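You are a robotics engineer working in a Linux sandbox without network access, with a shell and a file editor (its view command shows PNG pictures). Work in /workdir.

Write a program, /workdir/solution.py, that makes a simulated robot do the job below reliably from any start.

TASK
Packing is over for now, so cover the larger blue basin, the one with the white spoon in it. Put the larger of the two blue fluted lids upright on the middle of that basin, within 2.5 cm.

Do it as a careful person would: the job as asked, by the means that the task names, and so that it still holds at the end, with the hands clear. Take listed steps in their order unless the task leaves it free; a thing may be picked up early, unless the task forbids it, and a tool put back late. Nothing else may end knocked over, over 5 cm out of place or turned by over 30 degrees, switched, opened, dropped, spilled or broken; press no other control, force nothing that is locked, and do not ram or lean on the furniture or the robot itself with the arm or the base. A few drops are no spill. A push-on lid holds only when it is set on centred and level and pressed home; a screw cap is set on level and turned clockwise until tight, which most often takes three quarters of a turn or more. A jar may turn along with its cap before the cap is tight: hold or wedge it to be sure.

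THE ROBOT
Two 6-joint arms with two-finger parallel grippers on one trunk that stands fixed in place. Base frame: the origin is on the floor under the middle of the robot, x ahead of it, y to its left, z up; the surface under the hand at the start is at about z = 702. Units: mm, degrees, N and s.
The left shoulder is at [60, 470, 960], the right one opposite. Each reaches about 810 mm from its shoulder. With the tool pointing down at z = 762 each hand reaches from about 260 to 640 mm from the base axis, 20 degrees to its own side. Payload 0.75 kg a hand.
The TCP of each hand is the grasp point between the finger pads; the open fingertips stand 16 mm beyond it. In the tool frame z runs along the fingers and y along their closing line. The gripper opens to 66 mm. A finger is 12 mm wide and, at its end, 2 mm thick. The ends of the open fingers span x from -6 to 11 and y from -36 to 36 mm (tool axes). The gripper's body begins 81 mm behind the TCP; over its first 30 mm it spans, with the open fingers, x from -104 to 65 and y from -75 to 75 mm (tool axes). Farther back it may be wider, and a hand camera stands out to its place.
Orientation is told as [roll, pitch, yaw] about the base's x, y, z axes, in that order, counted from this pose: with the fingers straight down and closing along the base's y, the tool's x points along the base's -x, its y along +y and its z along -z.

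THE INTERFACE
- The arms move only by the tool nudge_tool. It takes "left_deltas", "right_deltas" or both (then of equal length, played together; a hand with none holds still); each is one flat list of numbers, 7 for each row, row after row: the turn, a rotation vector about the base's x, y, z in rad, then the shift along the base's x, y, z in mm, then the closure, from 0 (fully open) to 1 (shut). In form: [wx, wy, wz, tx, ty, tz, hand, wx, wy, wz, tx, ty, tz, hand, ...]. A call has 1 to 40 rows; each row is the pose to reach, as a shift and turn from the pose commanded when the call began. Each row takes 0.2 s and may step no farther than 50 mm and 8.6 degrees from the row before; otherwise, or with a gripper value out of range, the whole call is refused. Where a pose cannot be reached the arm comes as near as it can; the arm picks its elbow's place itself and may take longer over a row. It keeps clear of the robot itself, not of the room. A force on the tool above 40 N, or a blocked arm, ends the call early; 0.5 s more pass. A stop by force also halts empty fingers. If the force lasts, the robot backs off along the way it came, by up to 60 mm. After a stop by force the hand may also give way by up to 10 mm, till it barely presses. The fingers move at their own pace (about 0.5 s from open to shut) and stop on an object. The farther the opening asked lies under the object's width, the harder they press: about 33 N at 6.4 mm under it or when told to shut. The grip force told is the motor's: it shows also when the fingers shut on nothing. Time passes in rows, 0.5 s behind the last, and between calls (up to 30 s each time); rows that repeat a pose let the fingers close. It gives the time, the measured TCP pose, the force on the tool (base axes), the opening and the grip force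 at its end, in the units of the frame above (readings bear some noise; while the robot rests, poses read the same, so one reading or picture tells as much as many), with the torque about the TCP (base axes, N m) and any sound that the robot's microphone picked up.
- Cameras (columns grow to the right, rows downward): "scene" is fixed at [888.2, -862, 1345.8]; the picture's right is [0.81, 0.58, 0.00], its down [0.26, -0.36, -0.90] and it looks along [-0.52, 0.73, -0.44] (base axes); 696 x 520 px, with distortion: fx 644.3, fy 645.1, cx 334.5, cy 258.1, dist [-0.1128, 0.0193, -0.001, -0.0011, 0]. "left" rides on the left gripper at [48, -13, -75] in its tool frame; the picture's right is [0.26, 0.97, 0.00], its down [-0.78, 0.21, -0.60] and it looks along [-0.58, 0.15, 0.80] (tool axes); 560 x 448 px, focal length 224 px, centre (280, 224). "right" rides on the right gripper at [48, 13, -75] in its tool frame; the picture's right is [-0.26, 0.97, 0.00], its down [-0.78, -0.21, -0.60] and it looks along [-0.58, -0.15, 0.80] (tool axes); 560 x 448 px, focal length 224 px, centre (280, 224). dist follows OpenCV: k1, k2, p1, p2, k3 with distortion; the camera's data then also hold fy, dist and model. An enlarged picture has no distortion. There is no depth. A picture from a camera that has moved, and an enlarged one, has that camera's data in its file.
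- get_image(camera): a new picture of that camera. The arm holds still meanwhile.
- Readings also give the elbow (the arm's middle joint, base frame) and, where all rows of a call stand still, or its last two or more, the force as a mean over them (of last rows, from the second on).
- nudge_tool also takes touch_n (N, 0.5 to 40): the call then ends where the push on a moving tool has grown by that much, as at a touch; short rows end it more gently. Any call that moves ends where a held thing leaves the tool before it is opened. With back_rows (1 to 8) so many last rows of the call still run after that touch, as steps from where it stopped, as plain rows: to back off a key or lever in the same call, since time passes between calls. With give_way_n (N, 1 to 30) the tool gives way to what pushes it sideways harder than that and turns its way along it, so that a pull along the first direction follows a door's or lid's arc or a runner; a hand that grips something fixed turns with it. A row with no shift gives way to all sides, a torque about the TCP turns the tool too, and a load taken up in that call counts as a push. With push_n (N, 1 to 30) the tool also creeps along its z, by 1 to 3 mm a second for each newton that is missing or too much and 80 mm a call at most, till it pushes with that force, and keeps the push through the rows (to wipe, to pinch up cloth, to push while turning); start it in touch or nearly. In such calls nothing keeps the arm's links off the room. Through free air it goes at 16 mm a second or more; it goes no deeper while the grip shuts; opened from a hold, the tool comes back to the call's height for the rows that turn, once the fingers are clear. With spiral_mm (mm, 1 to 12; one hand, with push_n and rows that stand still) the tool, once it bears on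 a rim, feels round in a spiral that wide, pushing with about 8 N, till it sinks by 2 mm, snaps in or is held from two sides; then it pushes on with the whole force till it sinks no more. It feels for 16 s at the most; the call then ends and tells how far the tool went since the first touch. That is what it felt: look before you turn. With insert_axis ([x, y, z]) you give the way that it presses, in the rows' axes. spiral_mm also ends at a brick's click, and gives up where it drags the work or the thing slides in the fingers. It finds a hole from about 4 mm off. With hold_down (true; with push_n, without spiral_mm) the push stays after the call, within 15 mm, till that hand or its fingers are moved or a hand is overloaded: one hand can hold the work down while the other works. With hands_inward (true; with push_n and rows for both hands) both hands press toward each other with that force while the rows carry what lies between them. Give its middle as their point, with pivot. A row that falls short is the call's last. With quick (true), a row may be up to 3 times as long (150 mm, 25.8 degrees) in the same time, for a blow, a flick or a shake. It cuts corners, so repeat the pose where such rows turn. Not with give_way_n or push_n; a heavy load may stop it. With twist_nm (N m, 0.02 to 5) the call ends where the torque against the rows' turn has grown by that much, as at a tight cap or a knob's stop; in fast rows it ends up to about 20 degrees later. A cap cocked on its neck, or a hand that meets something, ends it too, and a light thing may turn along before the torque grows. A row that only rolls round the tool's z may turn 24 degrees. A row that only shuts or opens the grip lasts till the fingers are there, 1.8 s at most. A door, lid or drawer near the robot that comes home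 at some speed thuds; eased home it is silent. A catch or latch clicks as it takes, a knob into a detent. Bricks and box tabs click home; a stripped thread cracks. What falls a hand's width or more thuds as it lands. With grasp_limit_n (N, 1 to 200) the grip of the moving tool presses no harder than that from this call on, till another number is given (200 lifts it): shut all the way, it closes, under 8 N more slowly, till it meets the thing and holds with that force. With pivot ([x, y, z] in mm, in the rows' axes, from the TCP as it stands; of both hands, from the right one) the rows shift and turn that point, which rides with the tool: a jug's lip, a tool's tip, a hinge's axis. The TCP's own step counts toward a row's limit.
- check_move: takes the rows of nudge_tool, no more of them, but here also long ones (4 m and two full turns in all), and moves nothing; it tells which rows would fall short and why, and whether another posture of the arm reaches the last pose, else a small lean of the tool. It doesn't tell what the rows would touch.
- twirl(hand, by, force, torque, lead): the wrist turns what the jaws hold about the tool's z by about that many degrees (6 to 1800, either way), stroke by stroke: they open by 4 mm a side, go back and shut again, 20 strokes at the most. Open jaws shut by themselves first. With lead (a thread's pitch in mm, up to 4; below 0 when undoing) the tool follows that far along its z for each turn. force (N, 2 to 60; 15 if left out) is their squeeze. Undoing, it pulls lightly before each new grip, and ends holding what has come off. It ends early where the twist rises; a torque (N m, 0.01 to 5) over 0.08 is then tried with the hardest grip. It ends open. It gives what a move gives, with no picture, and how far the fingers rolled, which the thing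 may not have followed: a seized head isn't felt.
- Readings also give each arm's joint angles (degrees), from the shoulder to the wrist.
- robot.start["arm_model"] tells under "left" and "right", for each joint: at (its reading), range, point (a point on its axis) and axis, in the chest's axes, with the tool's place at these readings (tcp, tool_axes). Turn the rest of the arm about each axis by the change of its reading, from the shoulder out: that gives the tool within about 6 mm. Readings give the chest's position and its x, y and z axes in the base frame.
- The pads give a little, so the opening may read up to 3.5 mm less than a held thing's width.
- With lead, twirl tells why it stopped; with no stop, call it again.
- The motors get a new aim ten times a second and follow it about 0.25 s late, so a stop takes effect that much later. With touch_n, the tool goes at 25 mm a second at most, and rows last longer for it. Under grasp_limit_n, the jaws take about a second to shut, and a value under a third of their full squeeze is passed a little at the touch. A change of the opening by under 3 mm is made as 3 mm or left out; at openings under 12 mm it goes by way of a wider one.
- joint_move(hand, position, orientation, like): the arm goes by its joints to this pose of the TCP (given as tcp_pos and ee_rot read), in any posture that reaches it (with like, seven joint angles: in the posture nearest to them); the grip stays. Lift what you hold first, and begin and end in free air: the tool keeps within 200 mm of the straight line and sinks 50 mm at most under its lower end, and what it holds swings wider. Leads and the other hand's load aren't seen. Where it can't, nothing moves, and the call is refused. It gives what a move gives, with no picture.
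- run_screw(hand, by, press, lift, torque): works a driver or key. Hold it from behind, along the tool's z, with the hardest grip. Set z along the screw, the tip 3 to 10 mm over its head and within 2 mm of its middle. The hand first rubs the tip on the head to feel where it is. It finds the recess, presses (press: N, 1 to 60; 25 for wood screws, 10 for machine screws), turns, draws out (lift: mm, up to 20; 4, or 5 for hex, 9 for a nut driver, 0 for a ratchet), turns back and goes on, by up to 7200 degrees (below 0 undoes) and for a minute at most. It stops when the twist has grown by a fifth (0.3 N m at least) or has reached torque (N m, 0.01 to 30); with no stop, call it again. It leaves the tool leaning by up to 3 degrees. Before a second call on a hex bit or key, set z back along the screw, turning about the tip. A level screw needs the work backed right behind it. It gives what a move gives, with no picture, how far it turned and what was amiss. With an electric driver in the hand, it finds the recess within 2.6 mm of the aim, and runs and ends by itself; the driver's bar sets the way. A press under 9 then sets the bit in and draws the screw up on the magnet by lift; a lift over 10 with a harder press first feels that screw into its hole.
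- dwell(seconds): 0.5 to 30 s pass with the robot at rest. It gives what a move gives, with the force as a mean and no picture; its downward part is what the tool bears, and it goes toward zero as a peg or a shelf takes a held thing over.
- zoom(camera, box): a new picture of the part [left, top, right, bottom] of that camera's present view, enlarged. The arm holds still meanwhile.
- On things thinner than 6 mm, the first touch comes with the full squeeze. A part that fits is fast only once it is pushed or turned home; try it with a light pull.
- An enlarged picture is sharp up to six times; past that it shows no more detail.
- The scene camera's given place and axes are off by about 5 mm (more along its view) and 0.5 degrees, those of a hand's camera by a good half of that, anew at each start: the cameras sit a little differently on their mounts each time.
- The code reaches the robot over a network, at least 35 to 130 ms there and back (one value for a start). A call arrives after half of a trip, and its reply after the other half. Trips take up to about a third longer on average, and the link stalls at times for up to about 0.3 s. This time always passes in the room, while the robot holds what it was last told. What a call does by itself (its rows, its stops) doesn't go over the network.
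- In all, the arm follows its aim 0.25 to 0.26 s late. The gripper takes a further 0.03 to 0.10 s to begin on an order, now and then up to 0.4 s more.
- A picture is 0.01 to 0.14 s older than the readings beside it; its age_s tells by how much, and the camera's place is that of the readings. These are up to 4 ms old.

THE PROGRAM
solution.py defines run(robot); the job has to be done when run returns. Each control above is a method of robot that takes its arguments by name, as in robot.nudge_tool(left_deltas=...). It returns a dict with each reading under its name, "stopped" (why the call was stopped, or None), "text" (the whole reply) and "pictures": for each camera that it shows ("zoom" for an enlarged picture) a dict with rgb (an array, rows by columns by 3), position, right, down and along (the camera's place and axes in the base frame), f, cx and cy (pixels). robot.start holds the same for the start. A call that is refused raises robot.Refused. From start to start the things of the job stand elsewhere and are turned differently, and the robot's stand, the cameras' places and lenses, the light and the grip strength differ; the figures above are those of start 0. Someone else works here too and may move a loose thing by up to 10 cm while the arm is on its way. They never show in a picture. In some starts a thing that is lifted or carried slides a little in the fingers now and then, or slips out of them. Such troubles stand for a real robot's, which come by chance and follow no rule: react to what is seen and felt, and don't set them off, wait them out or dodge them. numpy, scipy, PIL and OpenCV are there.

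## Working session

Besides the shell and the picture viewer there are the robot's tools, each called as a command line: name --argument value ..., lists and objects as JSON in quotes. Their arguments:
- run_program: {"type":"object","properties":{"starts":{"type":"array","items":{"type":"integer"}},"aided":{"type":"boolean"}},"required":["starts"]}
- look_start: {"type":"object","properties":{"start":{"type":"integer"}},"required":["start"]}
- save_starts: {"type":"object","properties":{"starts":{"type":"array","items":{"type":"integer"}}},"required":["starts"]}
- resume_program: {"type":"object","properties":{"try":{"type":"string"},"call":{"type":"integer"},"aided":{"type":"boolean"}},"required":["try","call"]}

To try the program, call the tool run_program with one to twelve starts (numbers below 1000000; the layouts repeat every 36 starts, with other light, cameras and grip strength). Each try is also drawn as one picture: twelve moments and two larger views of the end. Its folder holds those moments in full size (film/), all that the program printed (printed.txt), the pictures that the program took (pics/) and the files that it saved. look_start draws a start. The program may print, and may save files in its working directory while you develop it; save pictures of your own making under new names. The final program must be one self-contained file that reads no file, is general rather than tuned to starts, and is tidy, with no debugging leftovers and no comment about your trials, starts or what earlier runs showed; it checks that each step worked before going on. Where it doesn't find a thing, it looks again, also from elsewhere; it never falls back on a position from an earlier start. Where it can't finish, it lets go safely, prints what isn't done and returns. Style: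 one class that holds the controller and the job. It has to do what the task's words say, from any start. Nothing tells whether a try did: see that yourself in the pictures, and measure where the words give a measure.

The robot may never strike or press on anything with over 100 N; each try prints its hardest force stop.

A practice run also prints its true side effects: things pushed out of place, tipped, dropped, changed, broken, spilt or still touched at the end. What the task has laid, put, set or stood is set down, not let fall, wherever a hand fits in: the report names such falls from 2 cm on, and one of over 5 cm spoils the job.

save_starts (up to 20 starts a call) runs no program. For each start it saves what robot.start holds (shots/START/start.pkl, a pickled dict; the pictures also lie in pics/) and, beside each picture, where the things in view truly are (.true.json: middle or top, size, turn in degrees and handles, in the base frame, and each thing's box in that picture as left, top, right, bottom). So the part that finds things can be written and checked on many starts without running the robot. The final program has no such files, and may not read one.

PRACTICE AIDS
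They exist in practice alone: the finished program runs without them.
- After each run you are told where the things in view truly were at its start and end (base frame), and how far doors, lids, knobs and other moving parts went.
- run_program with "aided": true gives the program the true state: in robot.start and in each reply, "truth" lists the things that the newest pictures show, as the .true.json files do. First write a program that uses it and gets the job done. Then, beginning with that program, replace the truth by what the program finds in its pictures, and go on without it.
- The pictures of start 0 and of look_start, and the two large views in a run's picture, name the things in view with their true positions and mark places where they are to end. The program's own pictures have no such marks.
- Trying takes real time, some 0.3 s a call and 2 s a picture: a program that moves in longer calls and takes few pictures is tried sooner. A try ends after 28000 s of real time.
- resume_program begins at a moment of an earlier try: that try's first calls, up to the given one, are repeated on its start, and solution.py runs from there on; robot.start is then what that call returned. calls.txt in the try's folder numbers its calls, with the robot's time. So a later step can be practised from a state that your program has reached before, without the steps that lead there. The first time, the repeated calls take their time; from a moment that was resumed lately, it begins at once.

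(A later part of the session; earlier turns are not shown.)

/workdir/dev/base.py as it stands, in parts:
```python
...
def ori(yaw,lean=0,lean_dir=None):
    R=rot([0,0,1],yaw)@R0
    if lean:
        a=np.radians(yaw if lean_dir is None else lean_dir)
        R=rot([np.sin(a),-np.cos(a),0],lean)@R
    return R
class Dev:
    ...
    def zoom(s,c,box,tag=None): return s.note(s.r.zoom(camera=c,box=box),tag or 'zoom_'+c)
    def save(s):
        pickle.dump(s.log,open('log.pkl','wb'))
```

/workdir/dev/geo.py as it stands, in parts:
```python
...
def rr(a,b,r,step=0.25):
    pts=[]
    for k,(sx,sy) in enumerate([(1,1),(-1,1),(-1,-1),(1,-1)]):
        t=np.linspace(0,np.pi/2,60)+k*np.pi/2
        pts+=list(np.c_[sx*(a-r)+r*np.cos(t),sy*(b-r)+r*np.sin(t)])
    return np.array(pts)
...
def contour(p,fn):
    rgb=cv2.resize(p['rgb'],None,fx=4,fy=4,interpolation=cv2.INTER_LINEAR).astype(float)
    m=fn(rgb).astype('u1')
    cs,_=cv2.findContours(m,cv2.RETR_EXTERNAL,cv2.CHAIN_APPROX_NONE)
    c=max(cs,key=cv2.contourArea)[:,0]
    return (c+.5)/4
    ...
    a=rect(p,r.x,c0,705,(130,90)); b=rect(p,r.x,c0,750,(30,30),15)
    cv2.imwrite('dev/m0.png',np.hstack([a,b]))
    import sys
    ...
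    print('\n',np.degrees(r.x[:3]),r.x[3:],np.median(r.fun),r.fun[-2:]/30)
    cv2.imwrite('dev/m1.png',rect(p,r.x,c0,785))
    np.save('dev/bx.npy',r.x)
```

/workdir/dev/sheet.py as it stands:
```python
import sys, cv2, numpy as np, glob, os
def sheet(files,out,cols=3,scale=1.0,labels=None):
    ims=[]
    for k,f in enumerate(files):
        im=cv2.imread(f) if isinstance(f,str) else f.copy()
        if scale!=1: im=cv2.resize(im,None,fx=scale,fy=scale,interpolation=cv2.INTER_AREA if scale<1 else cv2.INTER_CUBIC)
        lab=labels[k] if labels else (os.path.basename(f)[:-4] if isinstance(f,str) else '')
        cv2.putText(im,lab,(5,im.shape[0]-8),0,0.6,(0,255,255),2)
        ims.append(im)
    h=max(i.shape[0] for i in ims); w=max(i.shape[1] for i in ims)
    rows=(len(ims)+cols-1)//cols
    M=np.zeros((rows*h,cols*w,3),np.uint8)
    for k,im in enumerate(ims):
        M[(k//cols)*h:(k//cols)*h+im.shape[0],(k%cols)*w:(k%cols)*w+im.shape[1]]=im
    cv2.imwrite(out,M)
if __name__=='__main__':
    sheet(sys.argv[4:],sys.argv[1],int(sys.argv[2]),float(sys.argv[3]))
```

run_program --starts '[2]' --aided true

```text
start 2: the program ran to its end; ended at 85 s after 62 calls; force stops 0; side effects: none; picture: runs/004_start2/film.png
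truly, at the start (base frame, mm): large fluted lid middle [315.0, 283.0, 726.0], turned -90.0 degrees; large serving basin middle [337.0, -120.0, 743.0], turned -90.0 degrees; serving spoon middle [310.0, -129.0, 747.0], turned 39.0 degrees; broken biscuit middle [285.0, -88.0, 709.0], turned -92.0 degrees; icing crumb middle [289.0, -70.0, 708.0], turned -93.0 degrees; ring biscuit middle [414.0, -87.0, 712.0], turned -92.0 degrees; icing crumb middle [273.0, -70.0, 708.0], turned -92.0 degrees; icing crumb middle [282.0, -115.0, 707.0], turned -92.0 degrees; ring biscuit middle [413.0, -126.0, 711.0], turned -92.0 degrees; icing crumb middle [268.0, -81.0, 707.0], turned -92.0 degrees; icing crumb middle [267.0, -91.0, 707.0], turned -92.0 degrees; taped biscuit carton middle [706.0, -39.0, 822.0], turned -88.0 degrees; crumpled film bag middle [633.0, 268.0, 710.0], its own corners [[592.0, 213.0, 710.0], [661.0, 206.0, 711.0], [673.0, 316.0, 709.0], [603.0, 323.0, 709.0]], 100% lying open
truly, at the end (base frame, mm): large fluted lid middle [315.0, 283.0, 726.0], turned -90.0 degrees; large serving basin middle [337.0, -120.0, 743.0], turned -90.0 degrees; icing crumb middle [273.0, -70.0, 708.0], turned -92.0 degrees; broken biscuit middle [285.0, -88.0, 709.0], turned -92.0 degrees; serving spoon middle [310.0, -129.0, 747.0], turned 39.0 degrees; ring biscuit middle [414.0, -87.0, 712.0], turned -92.0 degrees; icing crumb middle [282.0, -115.0, 707.0], turned -92.0 degrees; taped biscuit carton middle [706.0, -39.0, 822.0], turned -88.0 degrees; crumpled film bag middle [633.0, 268.0, 710.0], its own corners [[592.0, 213.0, 710.0], [661.0, 206.0, 711.0], [673.0, 316.0, 709.0], [603.0, 323.0, 709.0]], 100% lying open
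.1  3.8]
step cmd [ 11.9   0.  -52. ] got [ 11.2  -0.6 -63. ] q [58.8, 48.7, 0.0, 56.1, 0.1, 76.4, -1.7] F [22.7 -0.6  0.1]
step cmd [  8.9  -0.  -52. ] got [  6.5  -0.6 -70.3] q [58.8, 48.7, 0.0, 57.5, 0.1, 75.8, -1.7] F [29.4 -0.  -3.8]
step cmd [  6.  -0. -52.] got [  2.9  -0.7 -72.3] q [58.8, 48.2, 0.0, 58.8, 0.1, 75.2, -1.7] F [31.4  0.3 -4.5]
step cmd [  3.  -0. -52.] got [  0.3  -0.7 -72.5] q [58.8, 47.6, 0.0, 60.1, 0.1, 74.5, -1.7] F [30.5  0.5 -4.4]
step cmd [ -0.  -0. -52.] got [ -3.4  -0.7 -72.3] q [58.8, 46.7, 0.0, 61.8, 0.1, 73.8, -1.7] F [29.4 -0.8 -4.1]
step cmd [ -3.  -0. -52.] got [ -6.1  -0.7 -71.4] q [58.8, 46.0, 0.0, 62.9, 0.1, 73.3, -1.7] F [29.4 -0.9 -4.7]
step cmd [ -6.  -0. -52.] got [ -8.7  -0.8 -70.8] q [58.8, 45.4, 0.0, 64.1, 0.1, 72.7, -1.7] F [29.2  0.4 -3.5]
dwell cmd [ -6.  -0. -52.] got [ -8.9  -0.8 -70.5] q [58.8, 45.3, 0.0, 64.2, 0.1, 72.7, -1.7] F [24.2 -0.1 -3.6]
step cmd [ -6.   3. -52.] got [ -9.2  -0.2 -70.6] q [58.7, 45.2, 0.0, 64.3, 0.1, 72.7, -1.8] F [29.1 -0.4 -3.6]
step cmd [ -6.   6. -52.] got [ -9.4   3.4 -70.7] q [58.3, 45.2, 0.0, 64.3, 0.1, 72.6, -2.2] F [18.3 -0.  -4.7]
step cmd [ -6.    8.9 -52. ] got [ -9.2   5.5 -70.4] q [58.1, 45.1, 0.0, 64.4, 0.1, 72.6, -2.4] F [25.7  0.4 -4.1]
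step cmd [ -6.   11.9 -52. ] got [ -9.2   9.  -70.1] q [57.7, 45.1, 0.0, 64.4, 0.1, 72.5, -2.7] F [20.6 -0.2 -4.6]
step cmd [ -6.   14.9 -52. ] got [ -9.4  11.4 -70.2] q [57.5, 45.0, 0.0, 64.5, 0.1, 72.5, -2.9] F [19.1 -0.3 -4.3]
dwell cmd [ -6.   14.9 -52. ] got [ -9.5  11.6 -69.7] q [57.4, 45.0, 0.0, 64.5, 0.1, 72.5, -2.9] F [16.5 -1.1 -4.4]
step cmd [ -6.   11.9 -52. ] got [ -9.4  11.7 -69. ] q [57.4, 44.9, 0.0, 64.5, 0.1, 72.5, -2.9] F [15.2  1.2 -3.1]
step cmd [ -6.    8.9 -52. ] got [ -9.4   9.1 -69.1] q [57.7, 44.9, 0.0, 64.5, 0.1, 72.5, -2.8] F [18.4  0.4 -3.7]
step cmd [ -6.   6. -52.] got [ -9.3   6.4 -68.7] q [58.0, 44.9, 0.0, 64.5, 0.1, 72.5, -2.5] F [17.2  1.2 -4.8]
step cmd [ -6.   3. -52.] got [ -9.2   3.9 -68.5] q [58.3, 44.8, 0.0, 64.6, 0.1, 72.5, -2.3] F [15.1  0.2 -4.3]
step cmd [ -6.  -0. -52.] got [ -9.1   0.2 -68.2] q [58.7, 44.8, 0.0, 64.6, 0.1, 72.5, -1.9] F [15.8  1.1 -3.4]
step cmd [ -6.  -3. -52.] got [ -9.3  -2.4 -68.3] q [59.0, 44.8, 0.0, 64.6, 0.1, 72.5, -1.6] F [14.5  0.2 -4.4]
step cmd [ -6.  -6. -52.] got [ -9.2  -5.5 -67.8] q [59.3, 44.8, 0.0, 64.6, 0.1, 72.5, -1.2] F [ 6.9  1.  -4.4]
dwell cmd [ -6.  -6. -52.] got [ -8.8  -5.5 -67.2] q [59.3, 44.7, 0.0, 64.5, 0.1, 72.5, -1.2] F [ 7.1  1.6 -3.5]
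```

```bash
cd /workdir; sed -e 's/  */ /g' runs/004_start2/printed.txt | head -42
```

```text
go right 0 err [3.7 1.5 2. ] [0.7 0.8 0.1] F [11.9, 7.4, 4.4] None t 2.9
go left 0 err [-0.8 4.3 -1.8] [-0.1 0.6 0.5] F [-12.8, 22.6, -1.8] None t 6.0
go left 1 err [ 0. -1.1 0. ] [ 0.2 0.3 -0.2] F [-13.8, 23.8, -3.7] None t 7.2
dwell cmd [0. 0. 0.] got [ 0.4 -0.1 0.3] q [58.7, 41.7, 0.0, 56.8, 0.2, 81.8, -1.7] F [-23.6 0.3 -1.9]
dwell cmd [0. 0. 0.] got [0.8 0.1 0.5] q [58.7, 41.8, 0.0, 56.7, 0.2, 81.8, -1.7] F [-19.4 -0. -1.7]
dwell cmd [0. 0. 0.] got [ 1. -0.1 0.5] q [58.7, 41.8, 0.0, 56.6, 0.2, 81.8, -1.7] F [-16.9 0.1 -1.7]
step cmd [ 0. 0. -20.] got [ 2.9 -0.4 -14.1] q [58.7, 42.5, 0.0, 58.2, 0.2, 79.1, -1.7] F [5.2 0.5 6. ]
step cmd [ 0. 0. -40.] got [ 2.6 -0.7 -33.9] q [58.7, 43.5, 0.0, 60.3, 0.2, 76.0, -1.7] F [ 5.7 -0.3 6.1]
dwell cmd [ 0. 0. -40.] got [ 1.9 -0.7 -35.1] q [58.8, 43.5, 0.0, 60.4, 0.2, 76.0, -1.7] F [ 2.1 -0.4 5. ]
step cmd [ 0. 0. -43.] got [ 2.8 -1. -36.4] q [58.8, 43.6, 0.0, 60.4, 0.2, 75.7, -1.7] F [6.1 0.4 6.3]
step cmd [ 0. 0. -46.] got [ 1.9 -1.1 -41.6] q [58.8, 43.8, 0.0, 61.1, 0.2, 75.0, -1.7] F [-4.6 -0.6 4.7]
step cmd [ 0. 0. -49.] got [ 2.1 -1.2 -43.2] q [58.8, 43.9, 0.0, 61.2, 0.2, 74.6, -1.7] F [ 6. -0.4 6.7]
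step cmd [ 0. 0. -52.] got [ 2.4 -1.1 -46.2] q [58.8, 44.1, 0.0, 61.4, 0.2, 74.2, -1.7] F [4.7 0.4 5.6]
dwell cmd [ 0. 0. -52.] got [ 1.7 -0.9 -47. ] q [58.8, 44.2, 0.0, 61.5, 0.1, 74.2, -1.7] F [2.7 0.1 5.9]
step cmd [ 0. 0. -49.] got [ 1.5 -0.9 -47.3] q [58.8, 44.2, 0.0, 61.5, 0.1, 74.2, -1.7] F [-4.8 1.4 1.2]
step cmd [ 0. 0. -46.] got [ -0.4 -0.8 -47.6] q [58.8, 44.2, 0.0, 61.5, 0.1, 74.7, -1.7] F [-20.6 0.3 -1.3]
step cmd [ 0. 0. -43.] got [ -1. -0.8 -47.5] q [58.8, 44.2, 0.0, 61.5, 0.1, 75.0, -1.7] F [-7.4 -0. -1.8]
step cmd [ 0. 0. -40.] got [ -2.4 -0.9 -46.8] q [58.8, 44.2, 0.0, 61.4, 0.1, 75.5, -1.7] F [-19.3 -0.1 -3.4]
step cmd [ 0. 0. -37.] got [ -2.7 -0.7 -45.6] q [58.8, 44.2, 0.0, 61.1, 0.1, 76.0, -1.7] F [-17.5 -1.5 -3.2]
step cmd [ 0. 0. -34.] got [ -2.9 -0.9 -44.4] q [58.8, 44.2, 0.0, 61.0, 0.1, 76.3, -1.7] F [-16.3 0.1 -3.7]
step cmd [ 0. 0. -31.] got [ -2.6 -0.8 -41.4] q [58.8, 44.2, 0.0, 60.4, 0.1, 76.9, -1.7] F [-15.9 -0.2 -5.1]
step cmd [ 0. 0. -28.] got [ -2. -0.8 -39.2] q [58.8, 44.1, 0.0, 60.0, 0.1, 77.4, -1.7] F [-12.9 0.5 -4.7]
dwell cmd [ 0. 0. -28.] got [ -1.9 -0.8 -38.6] q [58.8, 44.1, 0.0, 59.9, 0.1, 77.4, -1.7] F [-3.6 0.4 -3.6]
step cmd [ 0. 0. -31.] got [ -1.6 -0.8 -38.5] q [58.8, 44.1, 0.0, 59.9, 0.1, 77.4, -1.7] F [ 3.2 -0.3 0. ]
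step cmd [ 0. 0. -34.] got [ 0.1 -1. -38.4] q [58.8, 44.1, 0.0, 59.9, 0.1, 76.9, -1.7] F [15.9 0.8 2.7]
step cmd [ 0. 0. -37.] got [ 1.3 -1. -39. ] q [58.8, 44.1, 0.0, 59.9, 0.1, 76.5, -1.7] F [13.6 0.6 3.6]
step cmd [ 0. 0. -40.] got [ 1.6 -1.1 -40.7] q [58.8, 44.1, 0.0, 60.3, 0.1, 75.9, -1.7] F [12.3 0.2 3.5]
step cmd [ 0. 0. -43.] got [ 0.6 -1.2 -44.6] q [58.8, 44.2, 0.0, 61.0, 0.1, 75.2, -1.7] F [11. 0.3 3.3]
step cmd [ 0. 0. -46.] got [ 1.5 -1.2 -44.9] q [58.8, 44.2, 0.0, 61.1, 0.1, 74.8, -1.7] F [ 8.5 -0.5 4.4]
step cmd [ 0. 0. -49.] got [ 2.3 -1.2 -45.9] q [58.8, 44.2, 0.0, 61.2, 0.1, 74.4, -1.7] F [7.8 0.4 5.5]
step cmd [ 0. 0. -52.] got [ 2.2 -1.1 -48. ] q [58.8, 44.2, 0.0, 61.6, 0.1, 73.9, -1.7] F [ 7.6 -1.1 6.2]
dwell cmd [ 0. 0. -52.] got [ 1.8 -0.9 -49. ] q [58.8, 44.3, 0.0, 61.7, 0.1, 73.9, -1.7] F [3.8 0.1 4.9]
step cmd [ 3. 0. -52.] got [ 1.6 -0.9 -51.7] q [58.8, 44.7, 0.0, 61.5, 0.1, 74.0, -1.7] F [-27.5 -0.1 -0.4]
step cmd [ 6. 0. -52.] got [ 5.2 -0.8 -52. ] q [58.8, 45.5, 0.0, 59.9, 0.1, 74.7, -1.7] F [-27.2 0.2 -0.8]
step cmd [ 8.9 -0. -52. ] got [ 7.8 -0.9 -51.8] q [58.8, 46.1, 0.0, 58.7, 0.1, 75.3, -1.7] F [-27.9 -0.3 -0.6]
step cmd [ 11.9 0. -52. ] got [ 11.4 -1. -51.4] q [58.8, 47.0, 0.0, 57.0, 0.1, 76.1, -1.7] F [-28.7 0.8 -1.1]
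step cmd [ 14.9 0. -52. ] got [ 13.8 -0.8 -51.7] q [58.8, 47.7, 0.0, 55.8, 0.1, 76.7, -1.7] F [-28.4 0.2 -1.1]
step cmd [ 17.9 0. -52. ] got [ 16.7 -0.9 -51.8] q [58.8, 48.5, 0.0, 54.2, 0.1, 77.4, -1.7] F [-29. 0.3 -0.7]
dwell cmd [ 17.9 0. -52. ] got [ 17.2 -0.8 -51.6] q [58.8, 48.6, 0.0, 54.1, 0.1, 77.4, -1.7] F [-24.5 0.8 -0.7]
step cmd [ 14.9 0. -52. ] got [ 15.7 -0.7 -55. ] q [58.8, 48.7, 0.0, 54.6, 0.1, 77.2, -1.7] F [14.4 0.1 3.8]
step cmd [ 11.9 0. -52. ] got [ 11.2 -0.6 -63. ] q [58.8, 48.7, 0.0, 56.1, 0.1, 76.4, -1.7] F [22.7 -0.6 0.1]
step cmd [ 8.9 -0. -52. ] got [ 6.5 -0.6 -70.3] q [58.8, 48.7, 0.0, 57.5, 0.1, 75.8, -1.7] F [29.4 -0. -3.8]
```

```bash
cd /workdir; cat > dev/kin.py <<'E'
import pickle, numpy as np
from scipy.spatial.transform import Rotation as Ro
R0=np.diag([-1.,1,-1])
class Arm:
    def __init__(s,start,h):
        m=start['arm_model'][h]; k=[0,1,3,4,5,6]; o=np.array(start['chest position'])
        s.at=np.radians(np.array(m['at'])[k]); s.pt=np.array(m['point'])[k]+o; s.ax=np.array(m['axis'])[k]; s.ax/=np.linalg.norm(s.ax,axis=1)[:,None]
        s.tcp=np.array(m['tcp'])+o; s.R=Ro.from_matrix(np.array(m['tool_axes']).T).as_matrix()
    def fk(s,q):
        R=np.eye(3); t=np.zeros(3); A=[];P=[]
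        for a,p,d in zip(s.ax,s.pt,q-s.at):
            A.append(R@a);P.append(R@p+t)
            r=Ro.from_rotvec(a*d).as_matrix(); t=t+R@(p-r@p); R=R@r
        p=R@s.tcp+t; A=np.array(A)
        return p,R@s.R,np.vstack([np.cross(A,p-np.array(P)).T,A.T])
    def ik(s,p,R,q):
        q=q.copy()
        for i in range(30):
            a,b,J=s.fk(q); e=np.r_[p-a,Ro.from_matrix(R@b.T).as_rotvec()]
            d=np.linalg.solve(J,e); q+=d/max(1,np.abs(d).max()/.3)
            if np.abs(d).max()<1e-7: break
        return q
if __name__=='__main__':
    np.set_printoptions(precision=2,suppress=True,linewidth=200)
    L=pickle.load(open('runs/004_start2/log.pkl','rb')); h='left'
    arm=Arm(L[0][1],h)
    pose=lambda r:(np.array(r[h+'_tcp_pos']),Ro.from_euler('xyz',r[h+'_ee_rot'],degrees=True).as_matrix()@R0)
    from base import ori
    p,R=pose(L[0][1]); cp=p.copy(); cR=R.copy()
    for i in (2,3):
        p,R=pose(L[i-1][1]); cp=cp+np.array([340,10,900])-p; cR=ori(-60)@R.T@cR
    rad=np.array([.52,-.85,0]); tan=np.array([.85,.52,0]); z=np.array([0,0,1.])
    seq=[z*0]*4
    for v,n in [(-z*20,2),(-z*3,4),(z*3,8),(-z*3,8),(rad*3,6),(-rad*3,8),(tan*3,5),(-tan*3,7)]: seq+=[v]*n+[z*0]
    prev=None
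    for v,(t,r) in zip(seq,L[3:]):
        cp=cp+v; q=np.radians(np.array(r[h+'_joint angles'])[[0,1,3,4,5,6]])
        qm=arm.ik(*pose(r),q); qc=arm.ik(cp,cR,q)
        if prev is not None: print(t[0],'lag',np.degrees(qc-qm),'dq',np.degrees(qm-prev))
        else: print(np.degrees(qm-q))
        prev=qm
E
cd dev; sed -i "s#'runs/#'../runs/#" kin.py; python3 kin.py | sed -e 's/  */ /g'
```

```text
[ 0.07 0.03 -0.1 -0. 0.02 0.09]
d lag [ 0.35 0.4 -1.03 -0.7 0.32 0.25] dq [ 0.01 0. -0.06 0. -0.04 -0.09]
d lag [ 0.38 0.31 -0.83 -0.7 0.21 0.27] dq [-0.03 0.09 -0.2 -0. 0.11 -0.02]
d lag [ 0.35 0.25 -0.73 -0.7 0.17 0.25] dq [ 0.03 0.05 -0.1 0. 0.04 0.03]
n lag [ 0.33 0.43 -0.02 -0.72 -0.23 0.27] dq [ 0.02 0.68 1.58 0.02 -2.76 0.01]
n lag [ 0.3 0.55 -0.2 -0.73 -0.17 0.27] dq [ 0.03 0.98 2.06 0. -3.04 0.02]
d lag [ 0.26 0.57 -0.47 -0.62 -0.01 0.31] dq [ 0.04 -0.02 0.27 -0.11 -0.16 -0.03]
n lag [ 0.23 0.55 -0.1 -0.63 -0.26 0.28] dq [ 0.03 0.2 -0.12 0. -0.18 0.03]
n lag [ 0.22 0.54 -0.52 -0.63 0.07 0.28] dq [ 0.01 0.2 0.66 -0. -0.75 0.01]
n lag [ 0.21 0.68 -0.49 -0.63 0.01 0.27] dq [ 0.01 0.06 0.21 0. -0.37 0.01]
n lag [ 0.22 0.62 -0.38 -0.63 -0.05 0.29] dq [-0.01 0.26 0.11 0. -0.37 -0.01]
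d lag [ 0.24 0.65 -0.6 -0.63 0.04 0.3 ] dq [-0.02 -0.03 0.22 -0. -0.09 -0.02]
n lag [ 0.23 0.46 -0.9 -0.63 0.53 0.3 ] dq [ 0. -0.01 0.08 0. -0.07 0. ]
n lag [ 0.24 0.21 -1.08 -0.61 0.36 0.29] dq [-0.01 0.06 -0.05 -0.02 0.59 0. ]
n lag [ 0.27 -0. -1.26 -0.7 0.55 0.35] dq [-0.04 0.02 -0.06 0.1 0.24 -0.06]
n lag [ 0.26 -0.13 -1.48 -0.69 0.5 0.33] dq [ 0.01 -0.06 -0.03 -0.01 0.49 0.02]
n lag [ 0.28 -0.33 -1.45 -0.68 0.48 0.34] dq [-0.01 0.03 -0.28 -0.01 0.46 -0.01]
n lag [ 0.25 -0.54 -1.43 -0.68 0.45 0.31] dq [ 0.02 0.03 -0.29 -0.01 0.46 0.03]
n lag [ 0.27 -0.68 -1.16 -0.67 0.23 0.31] dq [-0.02 -0.03 -0.54 -0. 0.67 -0.01]
n lag [ 0.27 -0.85 -1. -0.67 0.24 0.31] dq [ 0. 0.01 -0.44 -0. 0.44 0. ]
d lag [ 0.26 -0.75 -1.07 -0.67 0.31 0.31] dq [ 0. -0.1 0.07 0. -0.07 0. ]
n lag [ 0.27 -0.56 -0.81 -0.68 -0.04 0.32] dq [-0.01 -0.02 0.02 0. -0.1 -0.01]
n lag [ 0.22 -0.38 -0.53 -0.59 0. 0.25] dq [ 0.06 -0.01 -0. -0.09 -0.49 0.07]
n lag [ 0.22 -0.27 -0.26 -0.6 -0.08 0.26] dq [-0. 0.06 -0.01 0.01 -0.36 -0.01]
n lag [ 0.21 -0.1 -0.32 -0.61 0.01 0.26] dq [ 0.01 0.01 0.32 0.01 -0.53 0. ]
n lag [ 0.2 0.07 -0.83 -0.61 0.34 0.25] dq [ 0.01 0.01 0.76 0. -0.76 0.01]
n lag [ 0.2 0.28 -0.68 -0.62 0.29 0.26] dq [ 0. -0.02 0.09 0.01 -0.37 0. ]
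n lag [ 0.21 0.45 -0.6 -0.63 0.34 0.27] dq [-0.01 0.02 0.16 0.01 -0.48 -0.01]
n lag [ 0.21 0.53 -0.58 -0.63 0.24 0.28] dq [-0.01 0.12 0.2 0. -0.31 -0.01]
d lag [ 0.24 0.48 -0.68 -0.63 0.29 0.31] dq [-0.03 0.05 0.11 -0. -0.06 -0.03]
n lag [ 0.24 0.82 -1.86 -0.62 0.83 0.3 ] dq [ 0. 0.37 -0.17 -0.01 0.09 0. ]
n lag [ 0.23 0.67 -1.64 -0.62 0.76 0.29] dq [-0. 0.88 -1.61 -0. 0.72 -0. ]
n lag [ 0.23 0.82 -1.88 -0.61 0.85 0.28] dq [ 0. 0.61 -1.19 -0. 0.58 0. ]
n lag [ 0.21 0.7 -1.58 -0.61 0.67 0.25] dq [ 0.01 0.89 -1.77 -0. 0.87 0.01]
n lag [ 0.23 0.87 -1.97 -0.61 0.89 0.26] dq [-0.02 0.62 -1.12 -0. 0.5 -0.02]
n lag [ 0.22 0.9 -2.04 -0.61 0.93 0.25] dq [ 0.01 0.8 -1.5 -0. 0.7 0.01]
d lag [ 0.23 0.87 -1.94 -0.61 0.97 0.25] dq [-0.01 0.03 -0.09 0. -0.04 -0.01]
n lag [ 0.24 -0.12 -0.73 -0.6 0.34 0.27] dq [-0.01 0.16 0.35 -0.01 -0.12 -0.01]
n lag [ 0.24 -0.98 -0.67 -0.58 0.34 0.27] dq [ 0. 0.07 1.45 -0.02 -0.72 0.01]
n lag [ 0.24 -1.71 -0.75 -0.56 0.46 0.27] dq [ 0. -0.05 1.55 -0.02 -0.8 0.01]
n lag [ 0.22 -1.98 -0.66 -0.56 0.33 0.26] dq [ 0.02 -0.48 1.33 -0.01 -0.55 0.02]
n lag [ 0.23 -2.1 -0.5 -0.56 0.29 0.28] dq [-0.01 -0.62 1.23 -0. -0.61 -0.01]
n lag [ 0.23 -1.94 -0.79 -0.56 0.42 0.28] dq [ 0.01 -0.88 1.64 0. -0.76 0.01]
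n lag [ 0.23 -1.95 -0.61 -0.56 0.25 0.28] dq [ 0. -0.68 1.13 0. -0.44 0. ]
n lag [ 0.23 -1.93 -0.55 -0.57 0.27 0.29] dq [ 0.01 -0.71 1.23 0. -0.62 0. ]
d lag [ 0.22 -1.84 -0.65 -0.57 0.29 0.28] dq [ 0.01 -0.08 0.1 0. -0.02 0.01]
n lag [-0.03 -1.79 -0.78 -0.56 0.35 0.03] dq [-0.07 -0.06 0.13 -0. -0.07 -0.07]
n lag [ 0.07 -1.77 -0.84 -0.65 0.39 0.16] dq [-0.42 -0.02 0.06 0.09 -0.04 -0.45]
n lag [-0.02 -1.69 -0.91 -0.65 0.48 0.07] dq [-0.23 -0.07 0.07 -0. -0.1 -0.23]
n lag [ 0.03 -1.68 -0.88 -0.63 0.43 0.12] dq [-0.37 -0.01 -0.05 -0.01 0.05 -0.37]
n lag [-0.03 -1.64 -0.98 -0.62 0.49 -0.05] dq [-0.25 -0.03 0.07 -0.01 -0.05 -0.15]
d lag [-0. -1.51 -1.12 -0.63 0.6 -0.02] dq [-0.03 -0.13 0.14 0. -0.11 -0.03]
n lag [ 0.33 -1.48 -1.04 -0.63 0.49 0.31] dq [-0.01 -0.04 -0.06 -0. 0.1 -0.01]
n lag [ 0.37 -1.49 -1.03 -0.64 0.5 0.45] dq [ 0.28 0.01 0. 0.01 -0.01 0.18]
n lag [ 0.39 -1.48 -0.98 -0.64 0.44 0.58] dq [ 0.29 -0.02 -0.04 0.01 0.06 0.19]
n lag [ 0.41 -1.48 -0.94 -0.55 0.4 0.56] dq [ 0.31 -0. -0.04 -0.09 0.04 0.33]
n lag [ 0.33 -1.39 -1.04 -0.57 0.52 0.5 ] dq [ 0.39 -0.08 0.09 0.02 -0.11 0.39]
n lag [ 0.37 -1.35 -1.13 -0.58 0.58 0.54] dq [ 0.28 -0.03 0.07 0.01 -0.05 0.27]
n lag [ 0.36 -1.33 -1.07 -0.59 0.5 0.43] dq [ 0.33 -0.01 -0.08 0.01 0.09 0.43]
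d lag [ 0.37 -1.29 -1.03 -0.59 0.51 0.54] dq [-0. -0.04 -0.04 -0. -0.02 -0.1 ]
```

```bash
cd /workdir; cat > dev/e3.py <<'E'
def run(robot):
    d=Dev(robot)
    try:
        lid=np.array(d.truth['large fluted lid']['centre']); bas=np.array(d.truth['large serving basin']['centre'])
        p=robot.start['pictures']['scene']; R=np.array([p['right'],p['down'],p['along']])
        for c,w in ((lid,160),(lid,60),(bas,190)):
            q=R@(c-p['position']); x=q[:2]/q[2]; x=x*(1+p['dist'][0]*x@x); u=x*p['f']+[p['cx'],p['cy']]; w=w*p['f']/q[2]
            d.zoom('scene',[int(max(0,u[0]-w)),int(max(0,u[1]-.75*w)),int(min(696,u[0]+w)),int(min(520,u[1]+.75*w))])
    finally:
        d.save()
E
cat dev/base.py dev/e3.py > solution.py
```

```text
(no output)
```

run_program --starts '[9,12,31]' --aided true

```text
start 9: the program ran to its end; ended at 0 s after 3 calls; force stops 0; side effects: none; picture: runs/005_start9/film.png
truly, at the start (base frame, mm): large fluted lid middle [350.0, 316.0, 726.0], turned -90.0 degrees; large serving basin middle [390.0, -8.0, 743.0], turned -90.0 degrees; serving spoon middle [363.0, -17.0, 747.0], turned 39.0 degrees; icing crumb middle [335.0, -3.0, 707.0], turned -92.0 degrees; icing crumb middle [320.0, 21.0, 707.0], turned -92.0 degrees; broken biscuit middle [338.0, 24.0, 709.0], turned -92.0 degrees; icing crumb middle [326.0, 42.0, 708.0], turned -92.0 degrees; icing crumb middle [342.0, 42.0, 708.0], turned -93.0 degrees; ring biscuit middle [466.0, -14.0, 711.0], turned -92.0 degrees; ring biscuit middle [467.0, 25.0, 712.0], turned -92.0 degrees; four-ring packet middle [553.0, 627.0, 714.0], turned -97.0 degrees; full carrier bag middle [497.0, 725.0, 731.0], turned -102.0 degrees; crumpled film bag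 middle [633.0, 267.0, 710.0], its own corners [[592.0, 213.0, 710.0], [661.0, 206.0, 711.0], [673.0, 316.0, 709.0], [603.0, 323.0, 709.0]], 100% lying open; taped biscuit carton middle [706.0, -39.0, 822.0], turned -88.0 degrees
truly, at the end (base frame, mm): large fluted lid middle [350.0, 316.0, 726.0], turned -90.0 degrees; large serving basin middle [390.0, -8.0, 743.0], turned -90.0 degrees; serving spoon middle [363.0, -17.0, 747.0], turned 39.0 degrees; icing crumb middle [335.0, -3.0, 707.0], turned -92.0 degrees; icing crumb middle [320.0, 21.0, 707.0], turned -92.0 degrees; broken biscuit middle [338.0, 24.0, 709.0], turned -92.0 degrees; icing crumb middle [326.0, 42.0, 708.0], turned -92.0 degrees; icing crumb middle [342.0, 42.0, 708.0], turned -93.0 degrees; ring biscuit middle [466.0, -14.0, 711.0], turned -92.0 degrees; ring biscuit middle [467.0, 25.0, 712.0], turned -92.0 degrees; four-ring packet middle [553.0, 627.0, 714.0], turned -97.0 degrees; full carrier bag middle [497.0, 725.0, 731.0], turned -102.0 degrees; crumpled film bag middle [633.0, 267.0, 710.0], its own corners [[592.0, 213.0, 710.0], [661.0, 206.0, 711.0], [673.0, 316.0, 709.0], [603.0, 323.0, 709.0]], 100% lying open; taped biscuit carton middle [706.0, -39.0, 822.0], turned -88.0 degrees

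start 12: the program ran to its end; ended at 0 s after 3 calls; force stops 0; side effects: none; picture: runs/005_start12/film.png
truly, at the start (base frame, mm): large fluted lid middle [403.0, 128.0, 726.0], turned -90.0 degrees; large serving basin middle [374.0, -70.0, 743.0], turned -90.0 degrees; serving spoon middle [347.0, -79.0, 747.0], turned 39.0 degrees; icing crumb middle [319.0, -65.0, 707.0], turned -92.0 degrees; broken biscuit middle [322.0, -38.0, 709.0], turned -92.0 degrees; icing crumb middle [304.0, -41.0, 707.0], turned -92.0 degrees; icing crumb middle [305.0, -31.0, 707.0], turned -92.0 degrees; icing crumb middle [326.0, -20.0, 708.0], turned -93.0 degrees; icing crumb middle [310.0, -20.0, 708.0], turned -92.0 degrees; ring biscuit middle [450.0, -76.0, 711.0], turned -92.0 degrees; ring biscuit middle [451.0, -37.0, 712.0], turned -92.0 degrees; crumpled film bag middle [683.0, 317.0, 710.0], its own corners [[642.0, 263.0, 710.0], [711.0, 256.0, 711.0], [723.0, 366.0, 709.0], [653.0, 373.0, 709.0]], 100% lying open
truly, at the end (base frame, mm): large fluted lid middle [403.0, 128.0, 726.0], turned -90.0 degrees; large serving basin middle [374.0, -70.0, 743.0], turned -90.0 degrees; serving spoon middle [347.0, -79.0, 747.0], turned 39.0 degrees; icing crumb middle [319.0, -65.0, 707.0], turned -92.0 degrees; broken biscuit middle [322.0, -38.0, 709.0], turned -92.0 degrees; icing crumb middle [304.0, -41.0, 707.0], turned -92.0 degrees; icing crumb middle [305.0, -31.0, 707.0], turned -92.0 degrees; icing crumb middle [326.0, -20.0, 708.0], turned -93.0 degrees; icing crumb middle [310.0, -20.0, 708.0], turned -92.0 degrees; ring biscuit middle [450.0, -76.0, 711.0], turned -92.0 degrees; ring biscuit middle [451.0, -37.0, 712.0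], turned -92.0 degrees; crumpled film bag middle [683.0, 317.0, 710.0], its own corners [[642.0, 263.0, 710.0], [711.0, 256.0, 711.0], [723.0, 366.0, 709.0], [653.0, 373.0, 709.0]], 100% lying open

start 31: the program ran to its end; ended at 0 s after 3 calls; force stops 0; side effects: none; picture: runs/005_start31/film.png
truly, at the start (base frame, mm): large fluted lid middle [364.0, -67.0, 726.0], turned -90.0 degrees; large serving basin middle [390.0, -293.0, 743.0], turned -90.0 degrees; serving spoon middle [363.0, -302.0, 747.0], turned 39.0 degrees; icing crumb middle [335.0, -288.0, 707.0], turned -92.0 degrees; icing crumb middle [320.0, -264.0, 707.0], turned -92.0 degrees; broken biscuit middle [338.0, -261.0, 709.0], turned -92.0 degrees; icing crumb middle [321.0, -254.0, 707.0], turned -92.0 degrees; icing crumb middle [326.0, -243.0, 708.0], turned -92.0 degrees; icing crumb middle [342.0, -243.0, 708.0], turned -93.0 degrees; ring biscuit middle [466.0, -299.0, 711.0], turned -92.0 degrees; ring biscuit middle [467.0, -260.0, 712.0], turned -92.0 degrees
truly, at the end (base frame, mm): large fluted lid middle [364.0, -67.0, 726.0], turned -90.0 degrees; large serving basin middle [390.0, -293.0, 743.0], turned -90.0 degrees; serving spoon middle [363.0, -302.0, 747.0], turned 39.0 degrees; icing crumb middle [335.0, -288.0, 707.0], turned -92.0 degrees; icing crumb middle [320.0, -264.0, 707.0], turned -92.0 degrees; broken biscuit middle [338.0, -261.0, 709.0], turned -92.0 degrees; icing crumb middle [321.0, -254.0, 707.0], turned -92.0 degrees; icing crumb middle [326.0, -243.0, 708.0], turned -92.0 degrees; icing crumb middle [342.0, -243.0, 708.0], turned -93.0 degrees; ring biscuit middle [466.0, -299.0, 711.0], turned -92.0 degrees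; ring biscuit middle [467.0, -260.0, 712.0], turned -92.0 degrees
```

```bash
cd /workdir; cat > dev/geo2.py <<'E'
import pickle, numpy as np, cv2, sys
sys.path.insert(0,'dev')
from sheet import sheet
from geo import rr, contour
from scipy.optimize import least_squares
def proj(p,P,off):
    R=np.array([p['right'],p['down'],p['along']]); q=(P-p['position'])@R.T
    return np.c_[q[:,0]/q[:,2]*p['f']+p['cx'],q[:,1]/q[:,2]*p.get('fy',p['f'])+p['cy']]+off
def plane(p,o,u,off,xr,zr,s):
    X,Z=np.meshgrid(np.arange(*xr,1/s),np.arange(zr[1],zr[0],-1/s))
    P=o+X.reshape(-1,1)*u+Z.reshape(-1,1)*[0,0,1]
    uv=proj(p,P,off).astype('f4')-.5
    im=cv2.remap(p['rgb'][:,:,::-1].copy(),uv[:,0].reshape(X.shape),uv[:,1].reshape(X.shape),cv2.INTER_CUBIC)
    im=np.clip(im.astype(float)*1.2,0,255).astype('u1')
    for g in range(-200,201,10):
        a=int((g-xr[0])*s); v=int((zr[1]-g)*s)
        for h in range(-200,201,10): cv2.circle(im,(a,int((zr[1]-h)*s)),1,(0,255,255))
        if g%20==0: cv2.putText(im,str(g),(a-10,12),0,.4,(0,255,255))
        cv2.putText(im,str(g),(2,v+4),0,.4,(0,255,255))
    return im
out=[]
for st in (9,12):
    L=pickle.load(open(f'runs/005_start{st}/log.pkl','rb'))
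    T={t['name']:t for t in L[0][1]['truth']}
    o=np.array(T['large fluted lid']['centre']); o[2]=702
    p=L[1][1]['pictures']['zoom']
    c=contour(p,lambda r:(r[...,2]-r[...,0]>45)&(r[...,1]>0.55*r[...,2]))
    ring=np.c_[rr(116,78,18.5),np.zeros(240)]
    uv=proj(p,np.r_[ring,ring+[0,0,3]]+o,0)
    off=np.array([(c[:,0].max()+c[:,0].min()-uv[:,0].max()-uv[:,0].min())/2,c[:,1].max()-uv[:,1].max()]); print(off,np.ptp(c[:,0]),np.ptp(uv[:,0]))
    if st==9: us=[(109,19),(-109,19)]
    else: us=[(-28,71),(100,-65)]
    for u in us:
        u=np.array([*u,0.])/np.linalg.norm(u)
        out.append(plane(p,o,u,off,(-20,130),(-10,60),6))
sheet(out,'dev/m0.png',2)
sheet(['runs/005_start9/pics/002_zoom.png','runs/005_start12/pics/002_zoom.png','runs/005_start9/pics/003_zoom.png','runs/005_start31/pics/003_zoom.png'],'dev/m1.png',2)
E
ls runs/005_start9/pics; python3 dev/geo2.py
```

```text
000_left.json
000_left.png
000_right.json
000_right.png
000_scene.json
000_scene.png
001_zoom.json
001_zoom.png
002_zoom.json
002_zoom.png
003_zoom.json
003_zoom.png
[1.85884436 7.18133202] 552.5 545.3062188813715
[ -2.38110705 -23.51456511] 545.25 542.6922463753949
```

View /workdir/dev/m0.png

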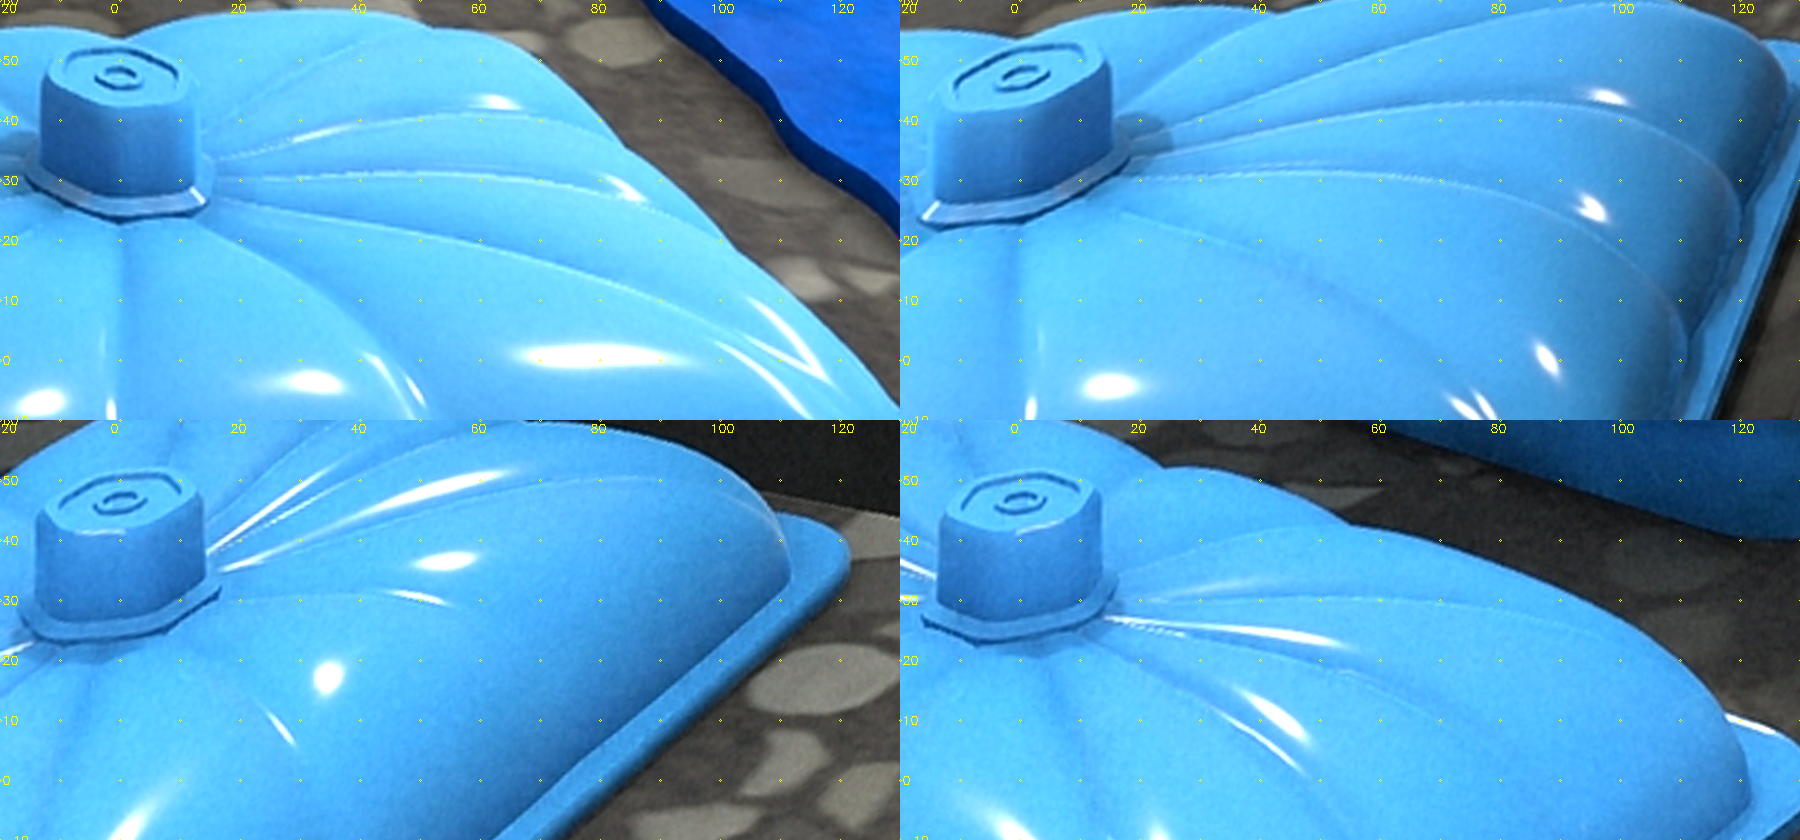

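View /workdir/dev/m1.png

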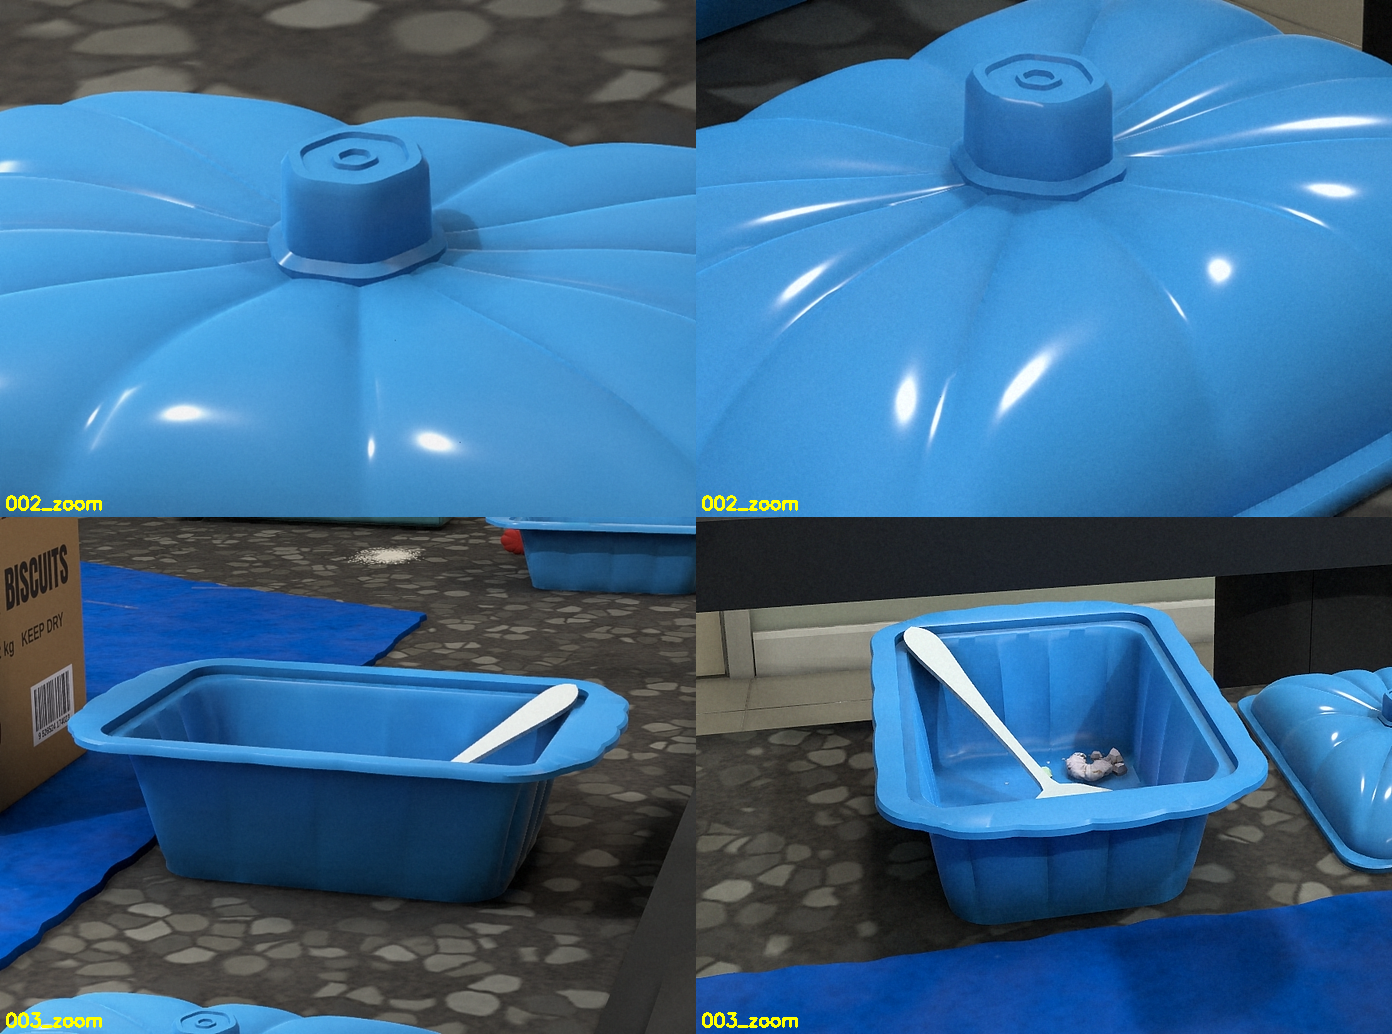

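```bash
cd /workdir; cat > dev/stats.py <<'E'
import pickle, json, numpy as np, cv2, sys
sys.path.insert(0,'dev')
from sheet import sheet
def truth(i):
    th={}
    for c in ['scene','left','right']:
        for t in json.load(open(f'shots/{i}/pics/000_{c}.true.json'))['things']: th.setdefault(t['name'],t)
    return th
def proj(p,P):
    R=np.array([p['right'],p['down'],p['along']]); q=(np.array(P,float)-p['position'])@R.T; x=q[:,:2]/q[:,2:]
    if 'dist' in p:
        r2=(x**2).sum(1)[:,None]; x=x*(1+p['dist'][0]*r2+p['dist'][1]*r2**2)
    return x*p['f']+[p['cx'],p['cy']]
if __name__=='__main__':
    S=[pickle.load(open(f'shots/{i}/start.pkl','rb')) for i in range(36)]
    out=[]
    for i in (25,7,9,19):
        p=S[i]['pictures']['scene']; im=np.clip(p['rgb'][:,:,::-1].astype(float)*2,0,255).astype('u1').copy()
        for x,z,c in ((180,833,(0,255,255)),(180,793,(0,0,255)),(150,833,(0,255,0))):
            for u in proj(p,[[x,y,z] for y in range(-580,581,20)]):
                if np.abs(u).max()<2000: cv2.circle(im,tuple(int(a) for a in u),1,c,-1)
        out.append(im)
    for h in ('left','right'):
        A=np.array([s['pictures'][h]['rgb'].max(2) for s in S])
        fr=(A<52).mean(0)
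        im=cv2.applyColorMap((fr*255).astype('u1'),cv2.COLORMAP_JET)
        for g in range(0,560,50):
            cv2.line(im,(g,0),(g,448),(255,255,255));cv2.line(im,(0,g),(560,g),(255,255,255))
        out.append(im)
    sheet(out,'dev/m0.png',3)
    rows=[]
    for i,s in enumerate(S):
        t=truth(i); l=np.array(t['large fluted lid']['centre']); off=np.array(t['large serving basin']['centre'])
        for c in ('scene','left','right'):
            p=s['pictures'][c]; rgb=cv2.GaussianBlur(p['rgb'],(0,0),1).astype(float)
            R,G,B=rgb.transpose(2,0,1); m=(B-R>0.4*B)&(B>70)
            h=((G-R)/np.maximum(B-R,1))[m]
            hist=np.histogram(h,np.arange(.2,.81,.025))[0]; hist=hist/hist.max()
            if i%3==0: print(f'{i:2d} {c[:1]}',''.join(' .:-=+*#%@'[int(np.sqrt(v)*9.9)] for v in hist),end=' |')
        if i%3==0: print()
E
python3 dev/stats.py
```

```text
 0 s      .=#@@*-=+*:         | 0 l    :::-#%#=-#%@=-:.      | 0 r      ..-#@@#+#@##=.      |
 3 s     .. -***-:=*@*        | 3 l     :::=@%#+::+#@+:.     | 3 r       .-#%*--*%@*.       |
 6 s       .:*#*+++%%@=       | 6 l    ....:+**+=*%#@@       | 6 r     ..:-*##++#@@=        |
 9 s   ..:::+@%#++#%*=-:.     | 9 l    .::=#@#=-+%@+=:.      | 9 r    ..:-+@@#*#%@****-.... |
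12 s     ...-++++#%@-         |12 l     .::-#@@#+=*%@#*=:.   |12 r      .:=##+=#%@%.        |
15 s      .:*%#*=#%@#.        |15 l    .:.:+*+-+*#@.         |15 r     ..-#@#=*%@#        . |
18 s       :#@%+**#@#:        |18 l     :::+#*=+#*@#:        |18 r     .:-+@%*+#*@*-:.      |
21 s       ..+@@%+--=#+.      |21 l     ..:-***=.:-+@*       |21 r       .:+@@#=-=#**:      |
24 s       .=@#=.-*%@:        |24 l     .::-%@%---+%@.       |24 r      ..-*#*=#@@@=        |
27 s    .:=@@@=#@@+           |27 l     .::*@%#.:-*@-        |27 r     ..:=****%%@*.        |
30 s        .:::=*#@*         |30 l     .:-*@@#=#%###***#-.  |30 r    ...:+%%#+*@@@-        |
33 s        :#@@=:=#%#:.      |33 l     ..:-*%#*-:=#@#++-:.  |33 r     ..:=%@%*#@%*+:       |
```

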